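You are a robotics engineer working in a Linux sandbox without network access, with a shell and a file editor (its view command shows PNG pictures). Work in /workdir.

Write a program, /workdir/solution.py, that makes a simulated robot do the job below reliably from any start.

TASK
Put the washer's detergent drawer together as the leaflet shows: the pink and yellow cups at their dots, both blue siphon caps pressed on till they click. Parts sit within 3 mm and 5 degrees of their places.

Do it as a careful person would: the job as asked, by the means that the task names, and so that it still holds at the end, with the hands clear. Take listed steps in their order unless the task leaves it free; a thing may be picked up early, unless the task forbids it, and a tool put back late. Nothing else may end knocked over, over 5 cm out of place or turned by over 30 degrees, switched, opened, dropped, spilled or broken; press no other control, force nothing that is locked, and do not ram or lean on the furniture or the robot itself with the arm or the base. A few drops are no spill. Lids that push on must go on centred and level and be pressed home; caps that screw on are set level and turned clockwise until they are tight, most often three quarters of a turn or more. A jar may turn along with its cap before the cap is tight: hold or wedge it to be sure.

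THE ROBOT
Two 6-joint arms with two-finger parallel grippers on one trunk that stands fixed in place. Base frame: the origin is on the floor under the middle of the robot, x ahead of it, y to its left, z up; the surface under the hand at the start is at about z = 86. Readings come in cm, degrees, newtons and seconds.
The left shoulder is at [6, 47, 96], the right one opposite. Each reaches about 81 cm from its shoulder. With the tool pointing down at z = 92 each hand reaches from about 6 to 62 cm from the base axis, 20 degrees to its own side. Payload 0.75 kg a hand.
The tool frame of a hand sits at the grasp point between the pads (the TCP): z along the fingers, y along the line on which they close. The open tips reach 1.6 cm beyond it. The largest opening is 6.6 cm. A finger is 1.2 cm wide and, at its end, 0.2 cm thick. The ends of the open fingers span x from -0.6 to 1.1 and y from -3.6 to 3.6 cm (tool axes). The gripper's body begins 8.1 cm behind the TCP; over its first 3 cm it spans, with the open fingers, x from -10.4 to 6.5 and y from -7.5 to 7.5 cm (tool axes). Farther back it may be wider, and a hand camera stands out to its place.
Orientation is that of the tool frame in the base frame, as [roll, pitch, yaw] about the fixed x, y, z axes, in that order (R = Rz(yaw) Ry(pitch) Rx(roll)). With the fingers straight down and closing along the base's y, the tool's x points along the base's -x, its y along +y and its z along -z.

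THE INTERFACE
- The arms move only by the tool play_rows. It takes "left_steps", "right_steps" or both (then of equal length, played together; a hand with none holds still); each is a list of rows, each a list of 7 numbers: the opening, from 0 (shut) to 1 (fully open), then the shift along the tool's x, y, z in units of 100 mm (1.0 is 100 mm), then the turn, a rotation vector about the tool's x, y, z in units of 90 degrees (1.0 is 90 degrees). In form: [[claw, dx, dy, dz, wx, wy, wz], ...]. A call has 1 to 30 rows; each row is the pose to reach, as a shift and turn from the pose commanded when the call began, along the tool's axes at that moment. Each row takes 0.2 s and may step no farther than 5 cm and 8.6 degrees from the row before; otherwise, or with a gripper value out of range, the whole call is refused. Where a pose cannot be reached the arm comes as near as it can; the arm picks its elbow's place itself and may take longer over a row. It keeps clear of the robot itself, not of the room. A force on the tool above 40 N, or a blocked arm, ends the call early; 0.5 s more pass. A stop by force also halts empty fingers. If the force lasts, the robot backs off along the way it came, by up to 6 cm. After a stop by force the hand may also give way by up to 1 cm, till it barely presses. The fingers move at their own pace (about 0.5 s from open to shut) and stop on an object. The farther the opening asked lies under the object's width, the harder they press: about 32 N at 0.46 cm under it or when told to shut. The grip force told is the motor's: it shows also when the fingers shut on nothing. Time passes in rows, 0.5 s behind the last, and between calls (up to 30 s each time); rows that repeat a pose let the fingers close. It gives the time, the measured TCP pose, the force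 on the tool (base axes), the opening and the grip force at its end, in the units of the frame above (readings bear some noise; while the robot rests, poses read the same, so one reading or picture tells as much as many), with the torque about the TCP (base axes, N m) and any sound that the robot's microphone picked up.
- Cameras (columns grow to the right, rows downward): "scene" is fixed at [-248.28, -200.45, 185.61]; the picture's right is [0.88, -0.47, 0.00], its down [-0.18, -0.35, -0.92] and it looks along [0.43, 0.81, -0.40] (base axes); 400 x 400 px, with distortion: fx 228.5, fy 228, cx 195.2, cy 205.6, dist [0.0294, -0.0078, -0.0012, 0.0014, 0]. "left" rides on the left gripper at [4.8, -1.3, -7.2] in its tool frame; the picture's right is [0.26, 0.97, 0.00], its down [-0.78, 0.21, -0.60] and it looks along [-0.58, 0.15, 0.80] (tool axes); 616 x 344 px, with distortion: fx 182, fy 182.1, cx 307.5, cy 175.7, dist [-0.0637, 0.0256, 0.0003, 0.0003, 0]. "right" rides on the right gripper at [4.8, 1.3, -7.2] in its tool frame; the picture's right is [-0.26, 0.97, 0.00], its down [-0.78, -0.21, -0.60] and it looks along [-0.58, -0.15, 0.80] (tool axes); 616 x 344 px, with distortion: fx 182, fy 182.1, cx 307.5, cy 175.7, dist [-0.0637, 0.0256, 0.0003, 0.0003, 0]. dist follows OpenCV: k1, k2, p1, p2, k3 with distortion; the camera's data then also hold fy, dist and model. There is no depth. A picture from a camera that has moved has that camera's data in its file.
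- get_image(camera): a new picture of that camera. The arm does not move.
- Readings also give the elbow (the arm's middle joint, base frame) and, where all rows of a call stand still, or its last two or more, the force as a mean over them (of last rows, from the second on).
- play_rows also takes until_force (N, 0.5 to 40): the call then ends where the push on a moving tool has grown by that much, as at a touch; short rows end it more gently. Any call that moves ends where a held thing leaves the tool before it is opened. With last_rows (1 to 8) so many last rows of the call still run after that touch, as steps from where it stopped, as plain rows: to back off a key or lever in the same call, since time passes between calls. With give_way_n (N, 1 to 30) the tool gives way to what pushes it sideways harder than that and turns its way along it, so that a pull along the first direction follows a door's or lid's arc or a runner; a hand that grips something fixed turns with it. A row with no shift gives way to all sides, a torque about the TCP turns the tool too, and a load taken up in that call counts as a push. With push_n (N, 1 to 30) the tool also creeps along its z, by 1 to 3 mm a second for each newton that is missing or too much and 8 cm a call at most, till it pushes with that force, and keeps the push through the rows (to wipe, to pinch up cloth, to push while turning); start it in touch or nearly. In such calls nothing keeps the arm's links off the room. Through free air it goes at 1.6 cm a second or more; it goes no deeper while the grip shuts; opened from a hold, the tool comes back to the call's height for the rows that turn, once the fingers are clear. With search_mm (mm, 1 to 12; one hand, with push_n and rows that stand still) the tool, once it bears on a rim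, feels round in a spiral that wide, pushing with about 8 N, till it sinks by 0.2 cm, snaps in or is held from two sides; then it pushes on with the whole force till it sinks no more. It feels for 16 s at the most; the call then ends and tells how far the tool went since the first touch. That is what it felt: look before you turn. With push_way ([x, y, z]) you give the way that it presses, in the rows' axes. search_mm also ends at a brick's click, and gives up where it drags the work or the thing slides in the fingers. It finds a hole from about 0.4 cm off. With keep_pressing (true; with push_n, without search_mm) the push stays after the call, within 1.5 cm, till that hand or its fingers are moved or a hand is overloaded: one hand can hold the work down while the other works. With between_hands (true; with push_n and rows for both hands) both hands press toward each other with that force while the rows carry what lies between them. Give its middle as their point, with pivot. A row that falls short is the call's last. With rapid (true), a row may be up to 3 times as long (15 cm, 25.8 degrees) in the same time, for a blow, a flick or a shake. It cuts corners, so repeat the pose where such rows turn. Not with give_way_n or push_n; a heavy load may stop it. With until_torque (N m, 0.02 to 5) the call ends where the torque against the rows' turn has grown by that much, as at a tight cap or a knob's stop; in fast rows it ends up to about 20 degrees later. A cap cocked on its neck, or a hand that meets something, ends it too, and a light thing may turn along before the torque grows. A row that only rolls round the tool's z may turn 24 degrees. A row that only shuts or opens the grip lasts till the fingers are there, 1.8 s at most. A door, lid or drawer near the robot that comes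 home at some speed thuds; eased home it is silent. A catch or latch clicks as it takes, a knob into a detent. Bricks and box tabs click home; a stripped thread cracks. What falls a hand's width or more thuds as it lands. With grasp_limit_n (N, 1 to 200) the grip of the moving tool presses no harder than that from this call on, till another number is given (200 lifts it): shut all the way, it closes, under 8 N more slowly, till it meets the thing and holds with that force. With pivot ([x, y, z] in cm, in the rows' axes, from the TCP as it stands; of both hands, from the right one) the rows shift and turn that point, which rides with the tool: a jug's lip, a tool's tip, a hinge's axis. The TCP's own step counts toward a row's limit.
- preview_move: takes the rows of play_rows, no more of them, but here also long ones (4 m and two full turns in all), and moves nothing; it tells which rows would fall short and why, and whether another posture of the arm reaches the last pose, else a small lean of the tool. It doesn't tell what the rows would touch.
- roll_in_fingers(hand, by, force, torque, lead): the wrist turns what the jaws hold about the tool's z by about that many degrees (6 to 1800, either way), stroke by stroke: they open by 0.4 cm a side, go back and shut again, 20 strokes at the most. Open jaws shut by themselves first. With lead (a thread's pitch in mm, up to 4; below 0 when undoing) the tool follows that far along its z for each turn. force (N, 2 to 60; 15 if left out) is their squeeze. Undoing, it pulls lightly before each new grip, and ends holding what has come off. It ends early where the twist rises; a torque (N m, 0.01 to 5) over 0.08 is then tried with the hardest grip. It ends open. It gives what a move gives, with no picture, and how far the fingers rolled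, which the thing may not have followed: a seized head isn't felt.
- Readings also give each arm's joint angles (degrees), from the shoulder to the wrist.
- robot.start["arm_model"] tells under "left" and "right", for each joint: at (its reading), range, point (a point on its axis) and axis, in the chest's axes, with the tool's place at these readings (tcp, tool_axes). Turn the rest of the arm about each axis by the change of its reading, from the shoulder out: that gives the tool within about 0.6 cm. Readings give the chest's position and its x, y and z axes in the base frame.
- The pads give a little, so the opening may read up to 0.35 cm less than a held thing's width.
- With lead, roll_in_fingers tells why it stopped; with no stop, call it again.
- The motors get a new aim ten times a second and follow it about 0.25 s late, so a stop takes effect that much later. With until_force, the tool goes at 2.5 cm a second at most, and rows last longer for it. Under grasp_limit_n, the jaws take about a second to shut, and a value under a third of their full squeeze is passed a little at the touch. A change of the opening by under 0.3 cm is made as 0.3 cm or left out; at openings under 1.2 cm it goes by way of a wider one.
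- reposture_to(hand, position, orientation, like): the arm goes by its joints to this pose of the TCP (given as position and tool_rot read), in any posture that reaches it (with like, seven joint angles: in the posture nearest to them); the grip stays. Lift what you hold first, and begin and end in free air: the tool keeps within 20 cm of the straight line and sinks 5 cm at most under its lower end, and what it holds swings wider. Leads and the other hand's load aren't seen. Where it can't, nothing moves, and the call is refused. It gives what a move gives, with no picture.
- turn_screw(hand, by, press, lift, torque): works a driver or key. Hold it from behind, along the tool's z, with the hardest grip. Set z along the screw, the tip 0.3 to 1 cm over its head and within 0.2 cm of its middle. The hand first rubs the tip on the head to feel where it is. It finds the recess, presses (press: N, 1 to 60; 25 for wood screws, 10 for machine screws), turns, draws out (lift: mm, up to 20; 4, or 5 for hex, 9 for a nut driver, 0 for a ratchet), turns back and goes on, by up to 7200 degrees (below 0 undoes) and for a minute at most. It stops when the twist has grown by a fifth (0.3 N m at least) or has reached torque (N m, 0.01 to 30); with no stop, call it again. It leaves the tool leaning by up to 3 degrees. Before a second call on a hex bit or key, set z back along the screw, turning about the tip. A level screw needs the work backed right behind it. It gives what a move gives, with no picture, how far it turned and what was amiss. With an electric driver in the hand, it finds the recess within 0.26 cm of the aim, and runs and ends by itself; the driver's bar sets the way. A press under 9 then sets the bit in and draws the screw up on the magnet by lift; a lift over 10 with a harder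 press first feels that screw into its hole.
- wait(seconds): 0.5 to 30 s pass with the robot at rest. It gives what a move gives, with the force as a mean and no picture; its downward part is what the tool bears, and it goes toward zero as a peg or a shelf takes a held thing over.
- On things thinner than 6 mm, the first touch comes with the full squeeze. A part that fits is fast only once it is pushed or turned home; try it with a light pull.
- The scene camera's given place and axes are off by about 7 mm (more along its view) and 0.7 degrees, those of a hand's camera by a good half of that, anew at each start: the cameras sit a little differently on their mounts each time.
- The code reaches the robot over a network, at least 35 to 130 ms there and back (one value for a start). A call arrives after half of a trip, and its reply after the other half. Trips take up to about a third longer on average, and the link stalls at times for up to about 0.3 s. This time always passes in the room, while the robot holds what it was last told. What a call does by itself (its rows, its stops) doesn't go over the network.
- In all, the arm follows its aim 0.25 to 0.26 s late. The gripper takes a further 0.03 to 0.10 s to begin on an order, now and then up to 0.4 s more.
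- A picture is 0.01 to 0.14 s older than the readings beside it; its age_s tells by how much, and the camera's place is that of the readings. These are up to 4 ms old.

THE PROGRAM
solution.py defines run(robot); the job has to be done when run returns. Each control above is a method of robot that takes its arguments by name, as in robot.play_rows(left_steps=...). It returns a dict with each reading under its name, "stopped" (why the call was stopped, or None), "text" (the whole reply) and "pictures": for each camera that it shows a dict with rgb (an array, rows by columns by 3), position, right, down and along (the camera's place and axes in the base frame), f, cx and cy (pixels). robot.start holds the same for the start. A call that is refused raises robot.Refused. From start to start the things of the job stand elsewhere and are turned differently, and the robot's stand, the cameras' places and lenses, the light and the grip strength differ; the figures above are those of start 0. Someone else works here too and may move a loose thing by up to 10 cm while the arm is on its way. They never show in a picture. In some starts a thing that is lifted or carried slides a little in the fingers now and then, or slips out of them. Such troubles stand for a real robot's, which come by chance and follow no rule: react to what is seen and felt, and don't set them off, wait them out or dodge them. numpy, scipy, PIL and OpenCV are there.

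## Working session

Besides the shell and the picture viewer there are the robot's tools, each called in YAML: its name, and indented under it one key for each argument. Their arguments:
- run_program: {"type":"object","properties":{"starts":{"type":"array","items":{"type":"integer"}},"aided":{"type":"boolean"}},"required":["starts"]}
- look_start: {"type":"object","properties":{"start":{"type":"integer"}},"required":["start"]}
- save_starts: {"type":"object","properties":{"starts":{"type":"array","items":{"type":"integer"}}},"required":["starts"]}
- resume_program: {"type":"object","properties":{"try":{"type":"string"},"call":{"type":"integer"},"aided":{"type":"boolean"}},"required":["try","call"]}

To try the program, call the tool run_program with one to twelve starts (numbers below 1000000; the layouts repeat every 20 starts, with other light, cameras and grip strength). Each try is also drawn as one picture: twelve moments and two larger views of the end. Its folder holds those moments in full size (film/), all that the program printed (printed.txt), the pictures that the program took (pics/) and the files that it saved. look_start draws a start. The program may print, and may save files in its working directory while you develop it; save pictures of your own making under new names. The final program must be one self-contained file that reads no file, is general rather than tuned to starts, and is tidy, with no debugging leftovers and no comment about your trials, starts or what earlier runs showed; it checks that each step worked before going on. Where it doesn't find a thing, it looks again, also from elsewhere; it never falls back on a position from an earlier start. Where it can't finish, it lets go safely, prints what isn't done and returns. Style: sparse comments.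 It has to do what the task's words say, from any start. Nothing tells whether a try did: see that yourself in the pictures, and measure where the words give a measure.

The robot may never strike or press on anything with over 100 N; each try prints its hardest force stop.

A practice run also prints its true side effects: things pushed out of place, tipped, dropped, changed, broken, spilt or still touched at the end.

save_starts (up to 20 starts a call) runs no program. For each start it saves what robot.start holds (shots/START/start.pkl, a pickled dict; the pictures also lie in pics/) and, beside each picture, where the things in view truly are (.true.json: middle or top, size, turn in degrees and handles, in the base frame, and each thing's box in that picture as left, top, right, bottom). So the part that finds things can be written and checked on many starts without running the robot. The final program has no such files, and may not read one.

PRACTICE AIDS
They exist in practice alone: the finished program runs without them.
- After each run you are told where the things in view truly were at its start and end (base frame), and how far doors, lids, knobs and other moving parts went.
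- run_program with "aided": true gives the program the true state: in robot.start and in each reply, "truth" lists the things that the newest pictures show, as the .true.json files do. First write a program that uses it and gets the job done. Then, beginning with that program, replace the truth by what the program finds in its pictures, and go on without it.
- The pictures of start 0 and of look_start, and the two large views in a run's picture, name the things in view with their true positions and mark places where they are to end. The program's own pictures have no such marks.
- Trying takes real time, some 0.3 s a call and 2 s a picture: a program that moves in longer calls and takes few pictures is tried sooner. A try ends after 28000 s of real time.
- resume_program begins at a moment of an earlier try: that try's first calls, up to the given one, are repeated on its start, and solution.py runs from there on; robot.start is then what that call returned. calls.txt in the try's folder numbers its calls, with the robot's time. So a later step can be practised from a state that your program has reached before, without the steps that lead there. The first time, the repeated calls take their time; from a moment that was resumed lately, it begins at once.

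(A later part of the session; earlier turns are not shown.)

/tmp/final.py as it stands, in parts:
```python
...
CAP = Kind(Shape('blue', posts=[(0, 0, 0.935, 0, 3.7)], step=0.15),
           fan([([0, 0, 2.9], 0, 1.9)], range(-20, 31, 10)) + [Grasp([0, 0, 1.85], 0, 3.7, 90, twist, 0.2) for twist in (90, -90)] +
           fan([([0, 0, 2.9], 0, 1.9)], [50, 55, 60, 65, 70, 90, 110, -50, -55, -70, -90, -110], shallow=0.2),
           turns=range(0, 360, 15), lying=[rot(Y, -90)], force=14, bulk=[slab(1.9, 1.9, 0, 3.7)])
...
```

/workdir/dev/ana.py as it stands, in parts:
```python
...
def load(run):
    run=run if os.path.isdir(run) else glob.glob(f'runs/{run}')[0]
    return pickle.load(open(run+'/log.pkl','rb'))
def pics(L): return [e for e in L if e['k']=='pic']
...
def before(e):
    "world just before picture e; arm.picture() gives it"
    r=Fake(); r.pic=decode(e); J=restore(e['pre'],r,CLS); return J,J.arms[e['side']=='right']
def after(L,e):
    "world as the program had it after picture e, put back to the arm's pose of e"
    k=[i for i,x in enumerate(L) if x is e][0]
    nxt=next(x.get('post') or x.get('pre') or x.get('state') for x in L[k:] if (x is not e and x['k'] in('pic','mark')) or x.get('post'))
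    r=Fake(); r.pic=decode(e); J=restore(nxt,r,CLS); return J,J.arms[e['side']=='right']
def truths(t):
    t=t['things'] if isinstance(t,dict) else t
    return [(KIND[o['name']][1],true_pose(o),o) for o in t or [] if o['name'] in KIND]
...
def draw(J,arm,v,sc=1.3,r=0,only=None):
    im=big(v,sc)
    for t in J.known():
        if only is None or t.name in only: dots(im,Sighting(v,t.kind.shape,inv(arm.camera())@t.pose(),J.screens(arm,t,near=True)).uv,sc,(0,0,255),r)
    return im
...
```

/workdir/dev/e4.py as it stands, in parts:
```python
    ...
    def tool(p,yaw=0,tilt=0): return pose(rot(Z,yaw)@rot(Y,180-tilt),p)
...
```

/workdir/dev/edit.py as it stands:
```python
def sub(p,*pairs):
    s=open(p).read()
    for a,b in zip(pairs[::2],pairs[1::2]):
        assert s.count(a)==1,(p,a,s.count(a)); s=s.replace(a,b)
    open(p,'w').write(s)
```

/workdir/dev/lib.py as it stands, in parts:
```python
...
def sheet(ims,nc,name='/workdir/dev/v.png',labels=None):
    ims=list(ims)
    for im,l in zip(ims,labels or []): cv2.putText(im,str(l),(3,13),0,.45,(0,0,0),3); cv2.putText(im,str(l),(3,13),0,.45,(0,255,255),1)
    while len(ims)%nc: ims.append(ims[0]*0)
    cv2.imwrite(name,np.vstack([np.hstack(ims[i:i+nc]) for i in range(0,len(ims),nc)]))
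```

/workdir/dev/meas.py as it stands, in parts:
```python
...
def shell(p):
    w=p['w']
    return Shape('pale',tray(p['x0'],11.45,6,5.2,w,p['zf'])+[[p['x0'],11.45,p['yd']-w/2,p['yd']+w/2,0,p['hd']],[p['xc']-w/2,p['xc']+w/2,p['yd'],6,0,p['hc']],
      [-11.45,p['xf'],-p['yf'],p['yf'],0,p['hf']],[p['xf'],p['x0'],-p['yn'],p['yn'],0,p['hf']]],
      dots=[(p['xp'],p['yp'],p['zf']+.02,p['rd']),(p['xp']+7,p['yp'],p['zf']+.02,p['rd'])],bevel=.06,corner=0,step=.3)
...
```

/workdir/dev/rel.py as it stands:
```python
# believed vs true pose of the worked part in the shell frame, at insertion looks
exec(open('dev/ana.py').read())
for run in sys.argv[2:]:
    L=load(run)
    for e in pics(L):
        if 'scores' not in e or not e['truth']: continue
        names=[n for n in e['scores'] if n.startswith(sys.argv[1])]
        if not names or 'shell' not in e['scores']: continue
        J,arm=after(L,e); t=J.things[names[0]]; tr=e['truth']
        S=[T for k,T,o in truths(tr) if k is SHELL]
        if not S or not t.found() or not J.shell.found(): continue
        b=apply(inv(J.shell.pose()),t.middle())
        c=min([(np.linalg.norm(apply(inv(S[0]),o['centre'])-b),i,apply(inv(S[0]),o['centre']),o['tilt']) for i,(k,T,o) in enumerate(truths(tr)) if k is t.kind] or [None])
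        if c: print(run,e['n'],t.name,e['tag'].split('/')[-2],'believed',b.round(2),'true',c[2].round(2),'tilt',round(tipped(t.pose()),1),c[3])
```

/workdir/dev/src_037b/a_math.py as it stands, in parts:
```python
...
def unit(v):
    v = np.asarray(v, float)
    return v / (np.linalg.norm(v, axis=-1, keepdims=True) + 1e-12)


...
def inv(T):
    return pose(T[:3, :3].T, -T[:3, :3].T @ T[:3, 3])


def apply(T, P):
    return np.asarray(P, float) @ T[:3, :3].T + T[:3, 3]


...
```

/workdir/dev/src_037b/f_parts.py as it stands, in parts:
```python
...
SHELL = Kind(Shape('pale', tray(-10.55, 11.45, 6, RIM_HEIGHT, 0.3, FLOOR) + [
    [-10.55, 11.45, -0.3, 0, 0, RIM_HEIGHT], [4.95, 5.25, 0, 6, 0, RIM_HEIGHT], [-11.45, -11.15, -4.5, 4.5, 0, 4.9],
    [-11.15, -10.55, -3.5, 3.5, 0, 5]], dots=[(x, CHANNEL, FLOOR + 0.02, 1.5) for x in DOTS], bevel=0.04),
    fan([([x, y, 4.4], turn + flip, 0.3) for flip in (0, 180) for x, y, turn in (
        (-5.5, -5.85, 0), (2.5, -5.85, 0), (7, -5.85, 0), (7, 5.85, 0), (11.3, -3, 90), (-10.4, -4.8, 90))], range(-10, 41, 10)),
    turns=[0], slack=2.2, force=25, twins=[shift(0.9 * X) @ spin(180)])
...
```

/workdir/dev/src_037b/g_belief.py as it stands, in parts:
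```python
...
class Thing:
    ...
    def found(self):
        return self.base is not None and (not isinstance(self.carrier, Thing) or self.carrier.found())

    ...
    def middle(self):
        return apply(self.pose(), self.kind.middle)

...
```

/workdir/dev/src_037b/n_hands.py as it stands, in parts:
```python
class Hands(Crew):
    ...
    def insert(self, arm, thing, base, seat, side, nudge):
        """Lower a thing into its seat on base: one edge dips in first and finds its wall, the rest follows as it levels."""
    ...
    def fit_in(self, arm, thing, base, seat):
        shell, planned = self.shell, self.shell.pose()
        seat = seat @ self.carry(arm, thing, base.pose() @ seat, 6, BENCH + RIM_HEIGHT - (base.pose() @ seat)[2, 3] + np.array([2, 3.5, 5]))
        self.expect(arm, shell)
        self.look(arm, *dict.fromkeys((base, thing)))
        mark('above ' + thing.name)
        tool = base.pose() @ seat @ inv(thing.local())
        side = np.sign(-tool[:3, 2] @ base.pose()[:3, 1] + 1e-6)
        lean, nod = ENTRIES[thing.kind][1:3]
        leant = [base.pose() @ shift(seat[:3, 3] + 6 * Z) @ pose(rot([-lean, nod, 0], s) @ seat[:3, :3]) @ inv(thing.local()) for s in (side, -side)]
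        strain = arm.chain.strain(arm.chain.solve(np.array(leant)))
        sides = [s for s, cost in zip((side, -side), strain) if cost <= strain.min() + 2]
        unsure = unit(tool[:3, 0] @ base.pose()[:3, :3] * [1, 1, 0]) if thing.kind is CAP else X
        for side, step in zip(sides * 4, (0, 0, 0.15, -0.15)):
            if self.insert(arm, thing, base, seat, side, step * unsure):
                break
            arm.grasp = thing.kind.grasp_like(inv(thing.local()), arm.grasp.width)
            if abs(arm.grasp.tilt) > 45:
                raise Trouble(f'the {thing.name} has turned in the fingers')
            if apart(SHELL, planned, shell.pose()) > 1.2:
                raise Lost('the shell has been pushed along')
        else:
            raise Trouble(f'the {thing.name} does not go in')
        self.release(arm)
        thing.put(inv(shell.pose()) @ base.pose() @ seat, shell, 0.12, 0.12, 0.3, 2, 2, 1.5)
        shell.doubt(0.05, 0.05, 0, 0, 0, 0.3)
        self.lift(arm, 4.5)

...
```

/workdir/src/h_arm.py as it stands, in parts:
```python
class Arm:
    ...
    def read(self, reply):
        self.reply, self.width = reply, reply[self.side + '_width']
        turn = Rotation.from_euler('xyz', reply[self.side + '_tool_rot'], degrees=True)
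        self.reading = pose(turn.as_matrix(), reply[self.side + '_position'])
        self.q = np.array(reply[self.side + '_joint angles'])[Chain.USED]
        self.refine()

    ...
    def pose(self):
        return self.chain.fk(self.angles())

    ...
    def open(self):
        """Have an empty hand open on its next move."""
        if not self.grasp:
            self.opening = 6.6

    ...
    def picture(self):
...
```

```bash
cd /workdir; export OMP_NUM_THREADS=1; python dev/rel.py gate 038_start208 | awk '$2<312 || $2>670' | cut -c14-; cat > dev/b7.py <<'E'
exec(open('dev/ana.py').read())
L=load(sys.argv[1]); ims=[]; lab=[]
for e in pics(L):
    if str(e['n']) in sys.argv[2:]:
        J,arm=after(L,e); arm.q=before(e)[1].q; v=arm.picture()
        ims.append(draw(J,arm,v,1.5)); lab.append(str(e['n']))
sheet(ims,2,labels=lab)
E
python dev/b7.py 038_start208 265 273 297 689
```

```text
265 gate fit_in believed [-1.41 -2.92  9.88] true [-1.32 -3.18 10.1 ] tilt 0.7 2
267 gate go believed [-1.57 -3.36  8.76] true [-1.52 -3.64  9.  ] tilt 6.9 5
269 gate go believed [-1.47 -3.26  8.86] true [-1.45 -3.52  9.1 ] tilt 6.9 5
271 gate go believed [-1.5  -3.26  8.11] true [-1.45 -3.52  8.3 ] tilt 6.6 5
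273 gate go believed [-1.29 -3.07  7.81] true [-1.25 -3.47  8.1 ] tilt 0.6 2
275 gate insert believed [-1.26 -3.01  9.1 ] true [-1.15 -3.45  9.4 ] tilt 0.9 2
277 gate go believed [-1.5  -3.24  8.84] true [-1.4  -3.71  9.1 ] tilt 6.5 4
279 gate go believed [-1.46 -3.15  8.48] true [-1.42 -3.61  8.7 ] tilt 6.8 4
281 gate go believed [-1.34 -3.04  7.76] true [-1.25 -3.47  8.1 ] tilt 0.7 2
283 gate insert believed [-1.31 -2.92  9.23] true [-1.27 -3.37  9.6 ] tilt 1.3 2
285 gate go believed [-1.26 -3.21  8.84] true [-1.21 -3.67  9.1 ] tilt 6.9 4
287 gate go believed [-1.22 -3.2   8.2 ] true [-1.21 -3.67  8.5 ] tilt 6.8 4
289 gate go believed [-1.12 -3.09  7.71] true [-1.03 -3.52  8.  ] tilt 0.6 3
291 gate insert believed [-1.1  -3.    9.36] true [-1.03 -3.52  9.7 ] tilt 0.8 3
293 gate go believed [-1.66 -3.19  8.92] true [-1.6  -3.76  9.2 ] tilt 7.0 4
295 gate go believed [-1.56 -3.11  8.05] true [-1.52 -3.64  8.4 ] tilt 6.9 4
297 gate go believed [-1.46 -3.12  7.7 ] true [-1.42 -3.61  8.1 ] tilt 0.7 3
299 gate insert believed [-1.48 -2.98  9.35] true [-1.45 -3.52  9.7 ] tilt 0.8 3
303 gate fit_in believed [-1.64 -2.92 10.01] true [-1.57 -3.44 10.4 ] tilt 0.3 4
305 gate go believed [-1.56 -3.14  8.99] true [-1.5  -3.73  9.3 ] tilt 6.7 4
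307 gate go believed [-1.48 -3.18  8.31] true [-1.4  -3.71  8.6 ] tilt 6.8 4
309 gate go believed [-1.3  -3.16  7.7 ] true [-1.21 -3.67  8.1 ] tilt 0.5 3
311 gate insert believed [-1.27 -3.15  9.39] true [-1.21 -3.67  9.8 ] tilt 0.7 3
671 gate go believed [-1.51 -3.18  8.97] true [-1.4  -3.71  9.3 ] tilt 6.7 4
673 gate go believed [-1.42 -3.17  8.24] true [-1.4  -3.71  8.5 ] tilt 7.1 4
675 gate go believed [-1.48 -3.    7.7 ] true [-1.45 -3.52  8.  ] tilt 0.5 3
677 gate insert believed [-1.49 -3.03  9.66] true [-1.42 -3.61 10.  ] tilt 1.1 3
679 gate go believed [-1.57 -2.85  8.87] true [-1.49 -3.32  9.3 ] tilt 7.2 11
681 gate go believed [-1.5  -2.86  8.06] true [-1.39 -3.3   8.5 ] tilt 7.3 10
683 gate go believed [-1.63 -2.57  7.5 ] true [-1.56 -3.03  7.9 ] tilt 1.3 2
685 gate go believed [-1.5  -2.46  6.06] true [-1.48 -2.91  6.4 ] tilt 0.5 4
687 gate go believed [-1.56 -2.51  5.19] true [-1.58 -2.93  5.5 ] tilt 0.7 3
689 gate go believed [-1.53 -2.56  3.22] true [-1.53 -2.96  3.5 ] tilt 1.7 2
```

View /workdir/dev/v.png

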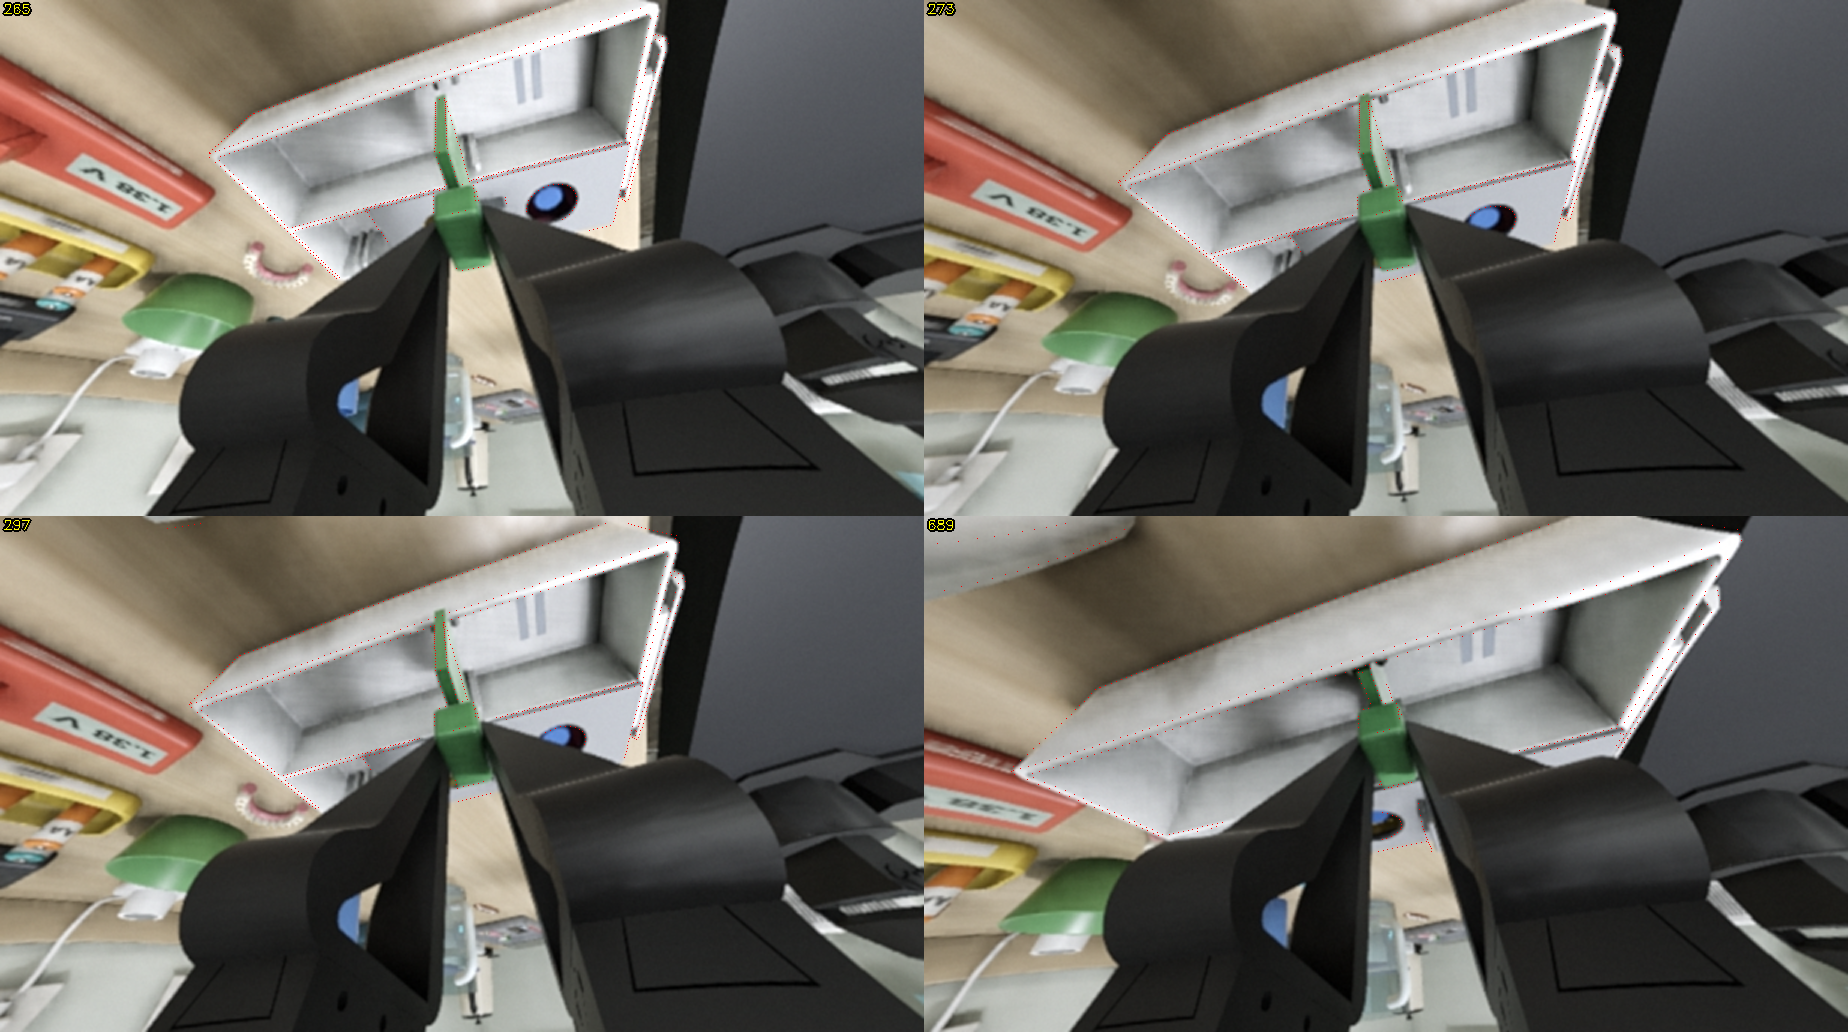

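```bash
cd /workdir; export OMP_NUM_THREADS=1; cat > dev/b8.py <<'E'
# per insertion: tries needed and believed-true (shell frame; along the tool's x; z) at the first touching look
exec(open('dev/ana.py').read())
import re
from collections import defaultdict
D=defaultdict(list)
for run in sorted(sum([glob.glob('runs/'+a) for a in sys.argv[1:]],[])):
    if not os.path.exists(run+'/log.pkl'): continue
    L=load(run); cur=None; out=[]
    for e in pics(L):
        if 'scores' not in e: continue
        tag=e['tag']
        if 'fit_in' not in tag: cur=None; continue
        if tag.endswith('fit_in/expect/wrapped/look') or tag.split('/')[-3:-1]==['fit_in','expect'] : cur=None
        names=[n for n in e['scores'] if n!='shell']
        if not names: continue
        if cur is None: cur=dict(name=names[-1],fails=0,err=None,n=e['n']); out.append(cur)
        if 'go' not in tag.split('/') and 'insert' in tag: cur['fails']+=1
        if 'passed' in tag and cur['err'] is None and e['truth']:
            J,arm=after(L,e); t=J.things[cur['name']]; tr=truths(e['truth']); S=[T for k,T,o in tr if k is SHELL]; c=[o for k,T,o in tr if k is t.kind]
            if S and c and t.found() and J.shell.found():
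                o=min(c,key=lambda o:np.linalg.norm(o['centre']-t.middle())); d=apply(inv(J.shell.pose()),t.middle())-apply(inv(S[0]),o['centre']); x=unit((inv(J.shell.pose())@arm.pose())[:3,0]*[1,1,0])
                cur['err']=np.r_[d,d@x,d@np.cross(Z,x)]
    for c in out:
        if c['err'] is not None: D[c['name'][:3]].append([*c['err'],c['fails']])
        if c['fails']: print(run[5:],c['n'],c['name'],c['fails'],c['err'] is not None and c['err'].round(2))
for k,a in D.items(): a=np.array(a); print(k,len(a),'med',np.median(a[:,:5],0).round(2),'sd',a[:,:5].std(0).round(2),'max',np.abs(a[:,:5]).max(0).round(2),'fails',np.bincount(a[:,5].astype(int)))
E
python dev/b8.py '034_*' '035_*' '037_*' '038_*'
```

```text
034_start100 307 panel 1 [ 0.18 -0.5  -0.19  0.5   0.18]
034_start101 262 gate 1 [-0.05  0.19 -0.22 -0.19 -0.05]
034_start103 177 cap 2 1 [ 0.02  0.05 -0.02 -0.02 -0.05]
034_start104 79 yellow 1 [ 0.05  0.03 -0.01  0.03 -0.05]
034_start104 283 gate 1 [ 0.01  0.31 -0.18 -0.31  0.01]
034_start104 356 strainer 1 [ 0.02 -0.09 -0.06 -0.09 -0.02]
034_start107 34 pink 2 [-0.03  0.03 -0.16 -0.03 -0.03]
034_start99 432 panel 1 [-0.06  0.26  0.2   0.25  0.07]
035_start113 72 yellow 2 [-0.04 -0.01  0.05 -0.01  0.04]
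035_start114 285 gate 1 [-0.11 -0.22 -0.09 -0.22  0.11]
035_start116 299 panel 1 [ 0.03 -0.13 -0.08 -0.13 -0.03]
035_start123 269 gate 1 [ 0.22  0.01 -0.18 -0.22 -0.03]
037_start202 368 panel 4 [-0.26 -1.09  0.24  1.08 -0.27]
037_start203 336 panel 2 [-0.08 -0.27  0.1  -0.27  0.08]
038_start208 265 gate 4 [-0.05  0.26 -0.19 -0.25 -0.06]
038_start208 303 gate 4 [-0.08  0.53 -0.29 -0.53 -0.08]
038_start208 340 gate 4 [-0.08  0.56 -0.31 -0.56 -0.09]
038_start208 375 gate 4 [-0.12  0.58 -0.33 -0.58 -0.13]
038_start208 417 gate 4 [-0.1   0.57 -0.3  -0.56 -0.12]
038_start208 452 gate 4 [-0.12  0.56 -0.32 -0.56 -0.13]
038_start208 488 gate 4 [-0.08  0.49 -0.32 -0.49 -0.08]
038_start208 524 gate 4 [-0.07  0.52 -0.36 -0.52 -0.08]
038_start208 562 gate 4 [-0.01  0.53 -0.28 -0.53 -0.02]
038_start208 599 gate 4 [-0.08  0.52 -0.35 -0.52 -0.09]
038_start208 634 gate 4 [-0.1   0.54 -0.31 -0.53 -0.12]
038_start208 669 gate 1 [-0.02  0.54 -0.26 -0.54 -0.04]
038_start216 319 panel 1 [-0.08 -0.34  0.12  0.34 -0.08]
038_start217 117 cap 1 1 [-0.14 -0.2  -0.19 -0.08 -0.23]
038_start218 251 cover 1 [ 0.44 -0.19 -0.35 -0.46  0.14]
pin 39 med [-0.01  0.02 -0.05 -0.02 -0.02] sd [0.07 0.06 0.05 0.06 0.06] max [0.21 0.16 0.16 0.16 0.21] fails [38  0  1]
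yel 39 med [ 0.    0.01 -0.03 -0.01  0.  ] sd [0.04 0.06 0.04 0.06 0.04] max [0.08 0.2  0.16 0.2  0.08] fails [37  1  1]
cap 78 med [ 0.02  0.03 -0.11 -0.03 -0.01] sd [0.08 0.08 0.08 0.08 0.06] max [0.29 0.36 0.39 0.46 0.23] fails [76  2]
cov 39 med [-0.04 -0.02  0.05  0.09 -0.01] sd [0.13 0.11 0.1  0.14 0.1 ] max [0.44 0.28 0.35 0.46 0.28] fails [38  1]
gat 50 med [-0.03  0.03 -0.1  -0.13 -0.01] sd [0.1  0.24 0.12 0.21 0.08] max [0.31 0.58 0.36 0.58 0.21] fails [34  5  0  0 11]
str 39 med [-0.01 -0.01  0.01 -0.   -0.01] sd [0.05 0.1  0.11 0.1  0.06] max [0.09 0.38 0.26 0.39 0.16] fails [38  1]
pan 41 med [-0.03  0.01 -0.    0.   -0.01] sd [0.11 0.3  0.18 0.29 0.11] max [0.44 1.09 0.4  1.08 0.45] fails [35  4  1  0  1]
```

```bash
cd /workdir; export OMP_NUM_THREADS=1; python - <<'E'
exec(open('dev/edit.py').read())
sub('src/n_hands.py',
"""        unsure = unit(tool[:3, 0] @ base.pose()[:3, :3] * [1, 1, 0]) if thing.kind is CAP else X
        for side, step in zip(sides * 4, (0, 0, 0.15, -0.15)):
            if self.insert(arm, thing, base, seat, side, step * unsure):
""","""        deep = unit(tool[:3, 0] @ base.pose()[:3, :3] * [1, 1, 0])  # the camera is least sure along its line of sight
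        nudges = np.array([0 * Z, 0 * Z, -deep, deep, np.cross(Z, deep), np.cross(deep, Z)]) * [0.16, 0.35 if lean else 0.16, 0]
        for side, nudge in zip(sides * 6, nudges):
            if self.insert(arm, thing, base, seat, side, nudge):
""")
E
python dev/final.py; python -m pyflakes solution.py 2>&1 | head; grep -n "#" solution.py | cut -c1-200; grep -nE "open\(|pickle|truth|import " solution.py; cp solution.py dev/clean_039.py; cp -r src dev/src_039
```

```text
unused in outline {'eye'}
unused in cost {'check'}
once: []
2008 lines, longest 153
python3.13: No module named pyflakes
308:        if colour == 'blue':  # the glossy cap takes on the colour round it, but stays the bluer of the two
359:        J = np.c_[self.J, self.sort == OUTLINE]  # last unknown: by how many pixels blur swells the silhouette
370:        self.due = self.weight * (1 - 0.75 * self.view.pick(self.view.burnt, self.uv[None])[0] * (1 - self.met))  # glare hides edges
602:        self.score = self.lead = 0  # lead: evidence against its look-alike pose
661:    GIVE = np.array([0.18, 0.18, 0.165, 0.36, 0.36, 0])  # degrees per N m
1048:    floor = 0.65 if kind is STRAINER else 0.4  # the strainer's slots show what is behind it
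1652:        except Trouble:  # at the edge of its reach the arm cannot go straight up
1757:        deep = unit(tool[:3, 0] @ base.pose()[:3, :3] * [1, 1, 0])  # the camera is least sure along its line of sight
1:from collections import namedtuple
2:from contextlib import suppress
3:from copy import copy
4:from functools import lru_cache
5:from itertools import chain as chain_of, islice
7:import numpy as np
8:import cv2
9:from scipy.linalg import block_diag
10:from scipy.spatial.transform import Rotation
820:    def open(self):
1374:        arm.open()
1420:            arm.open()
```

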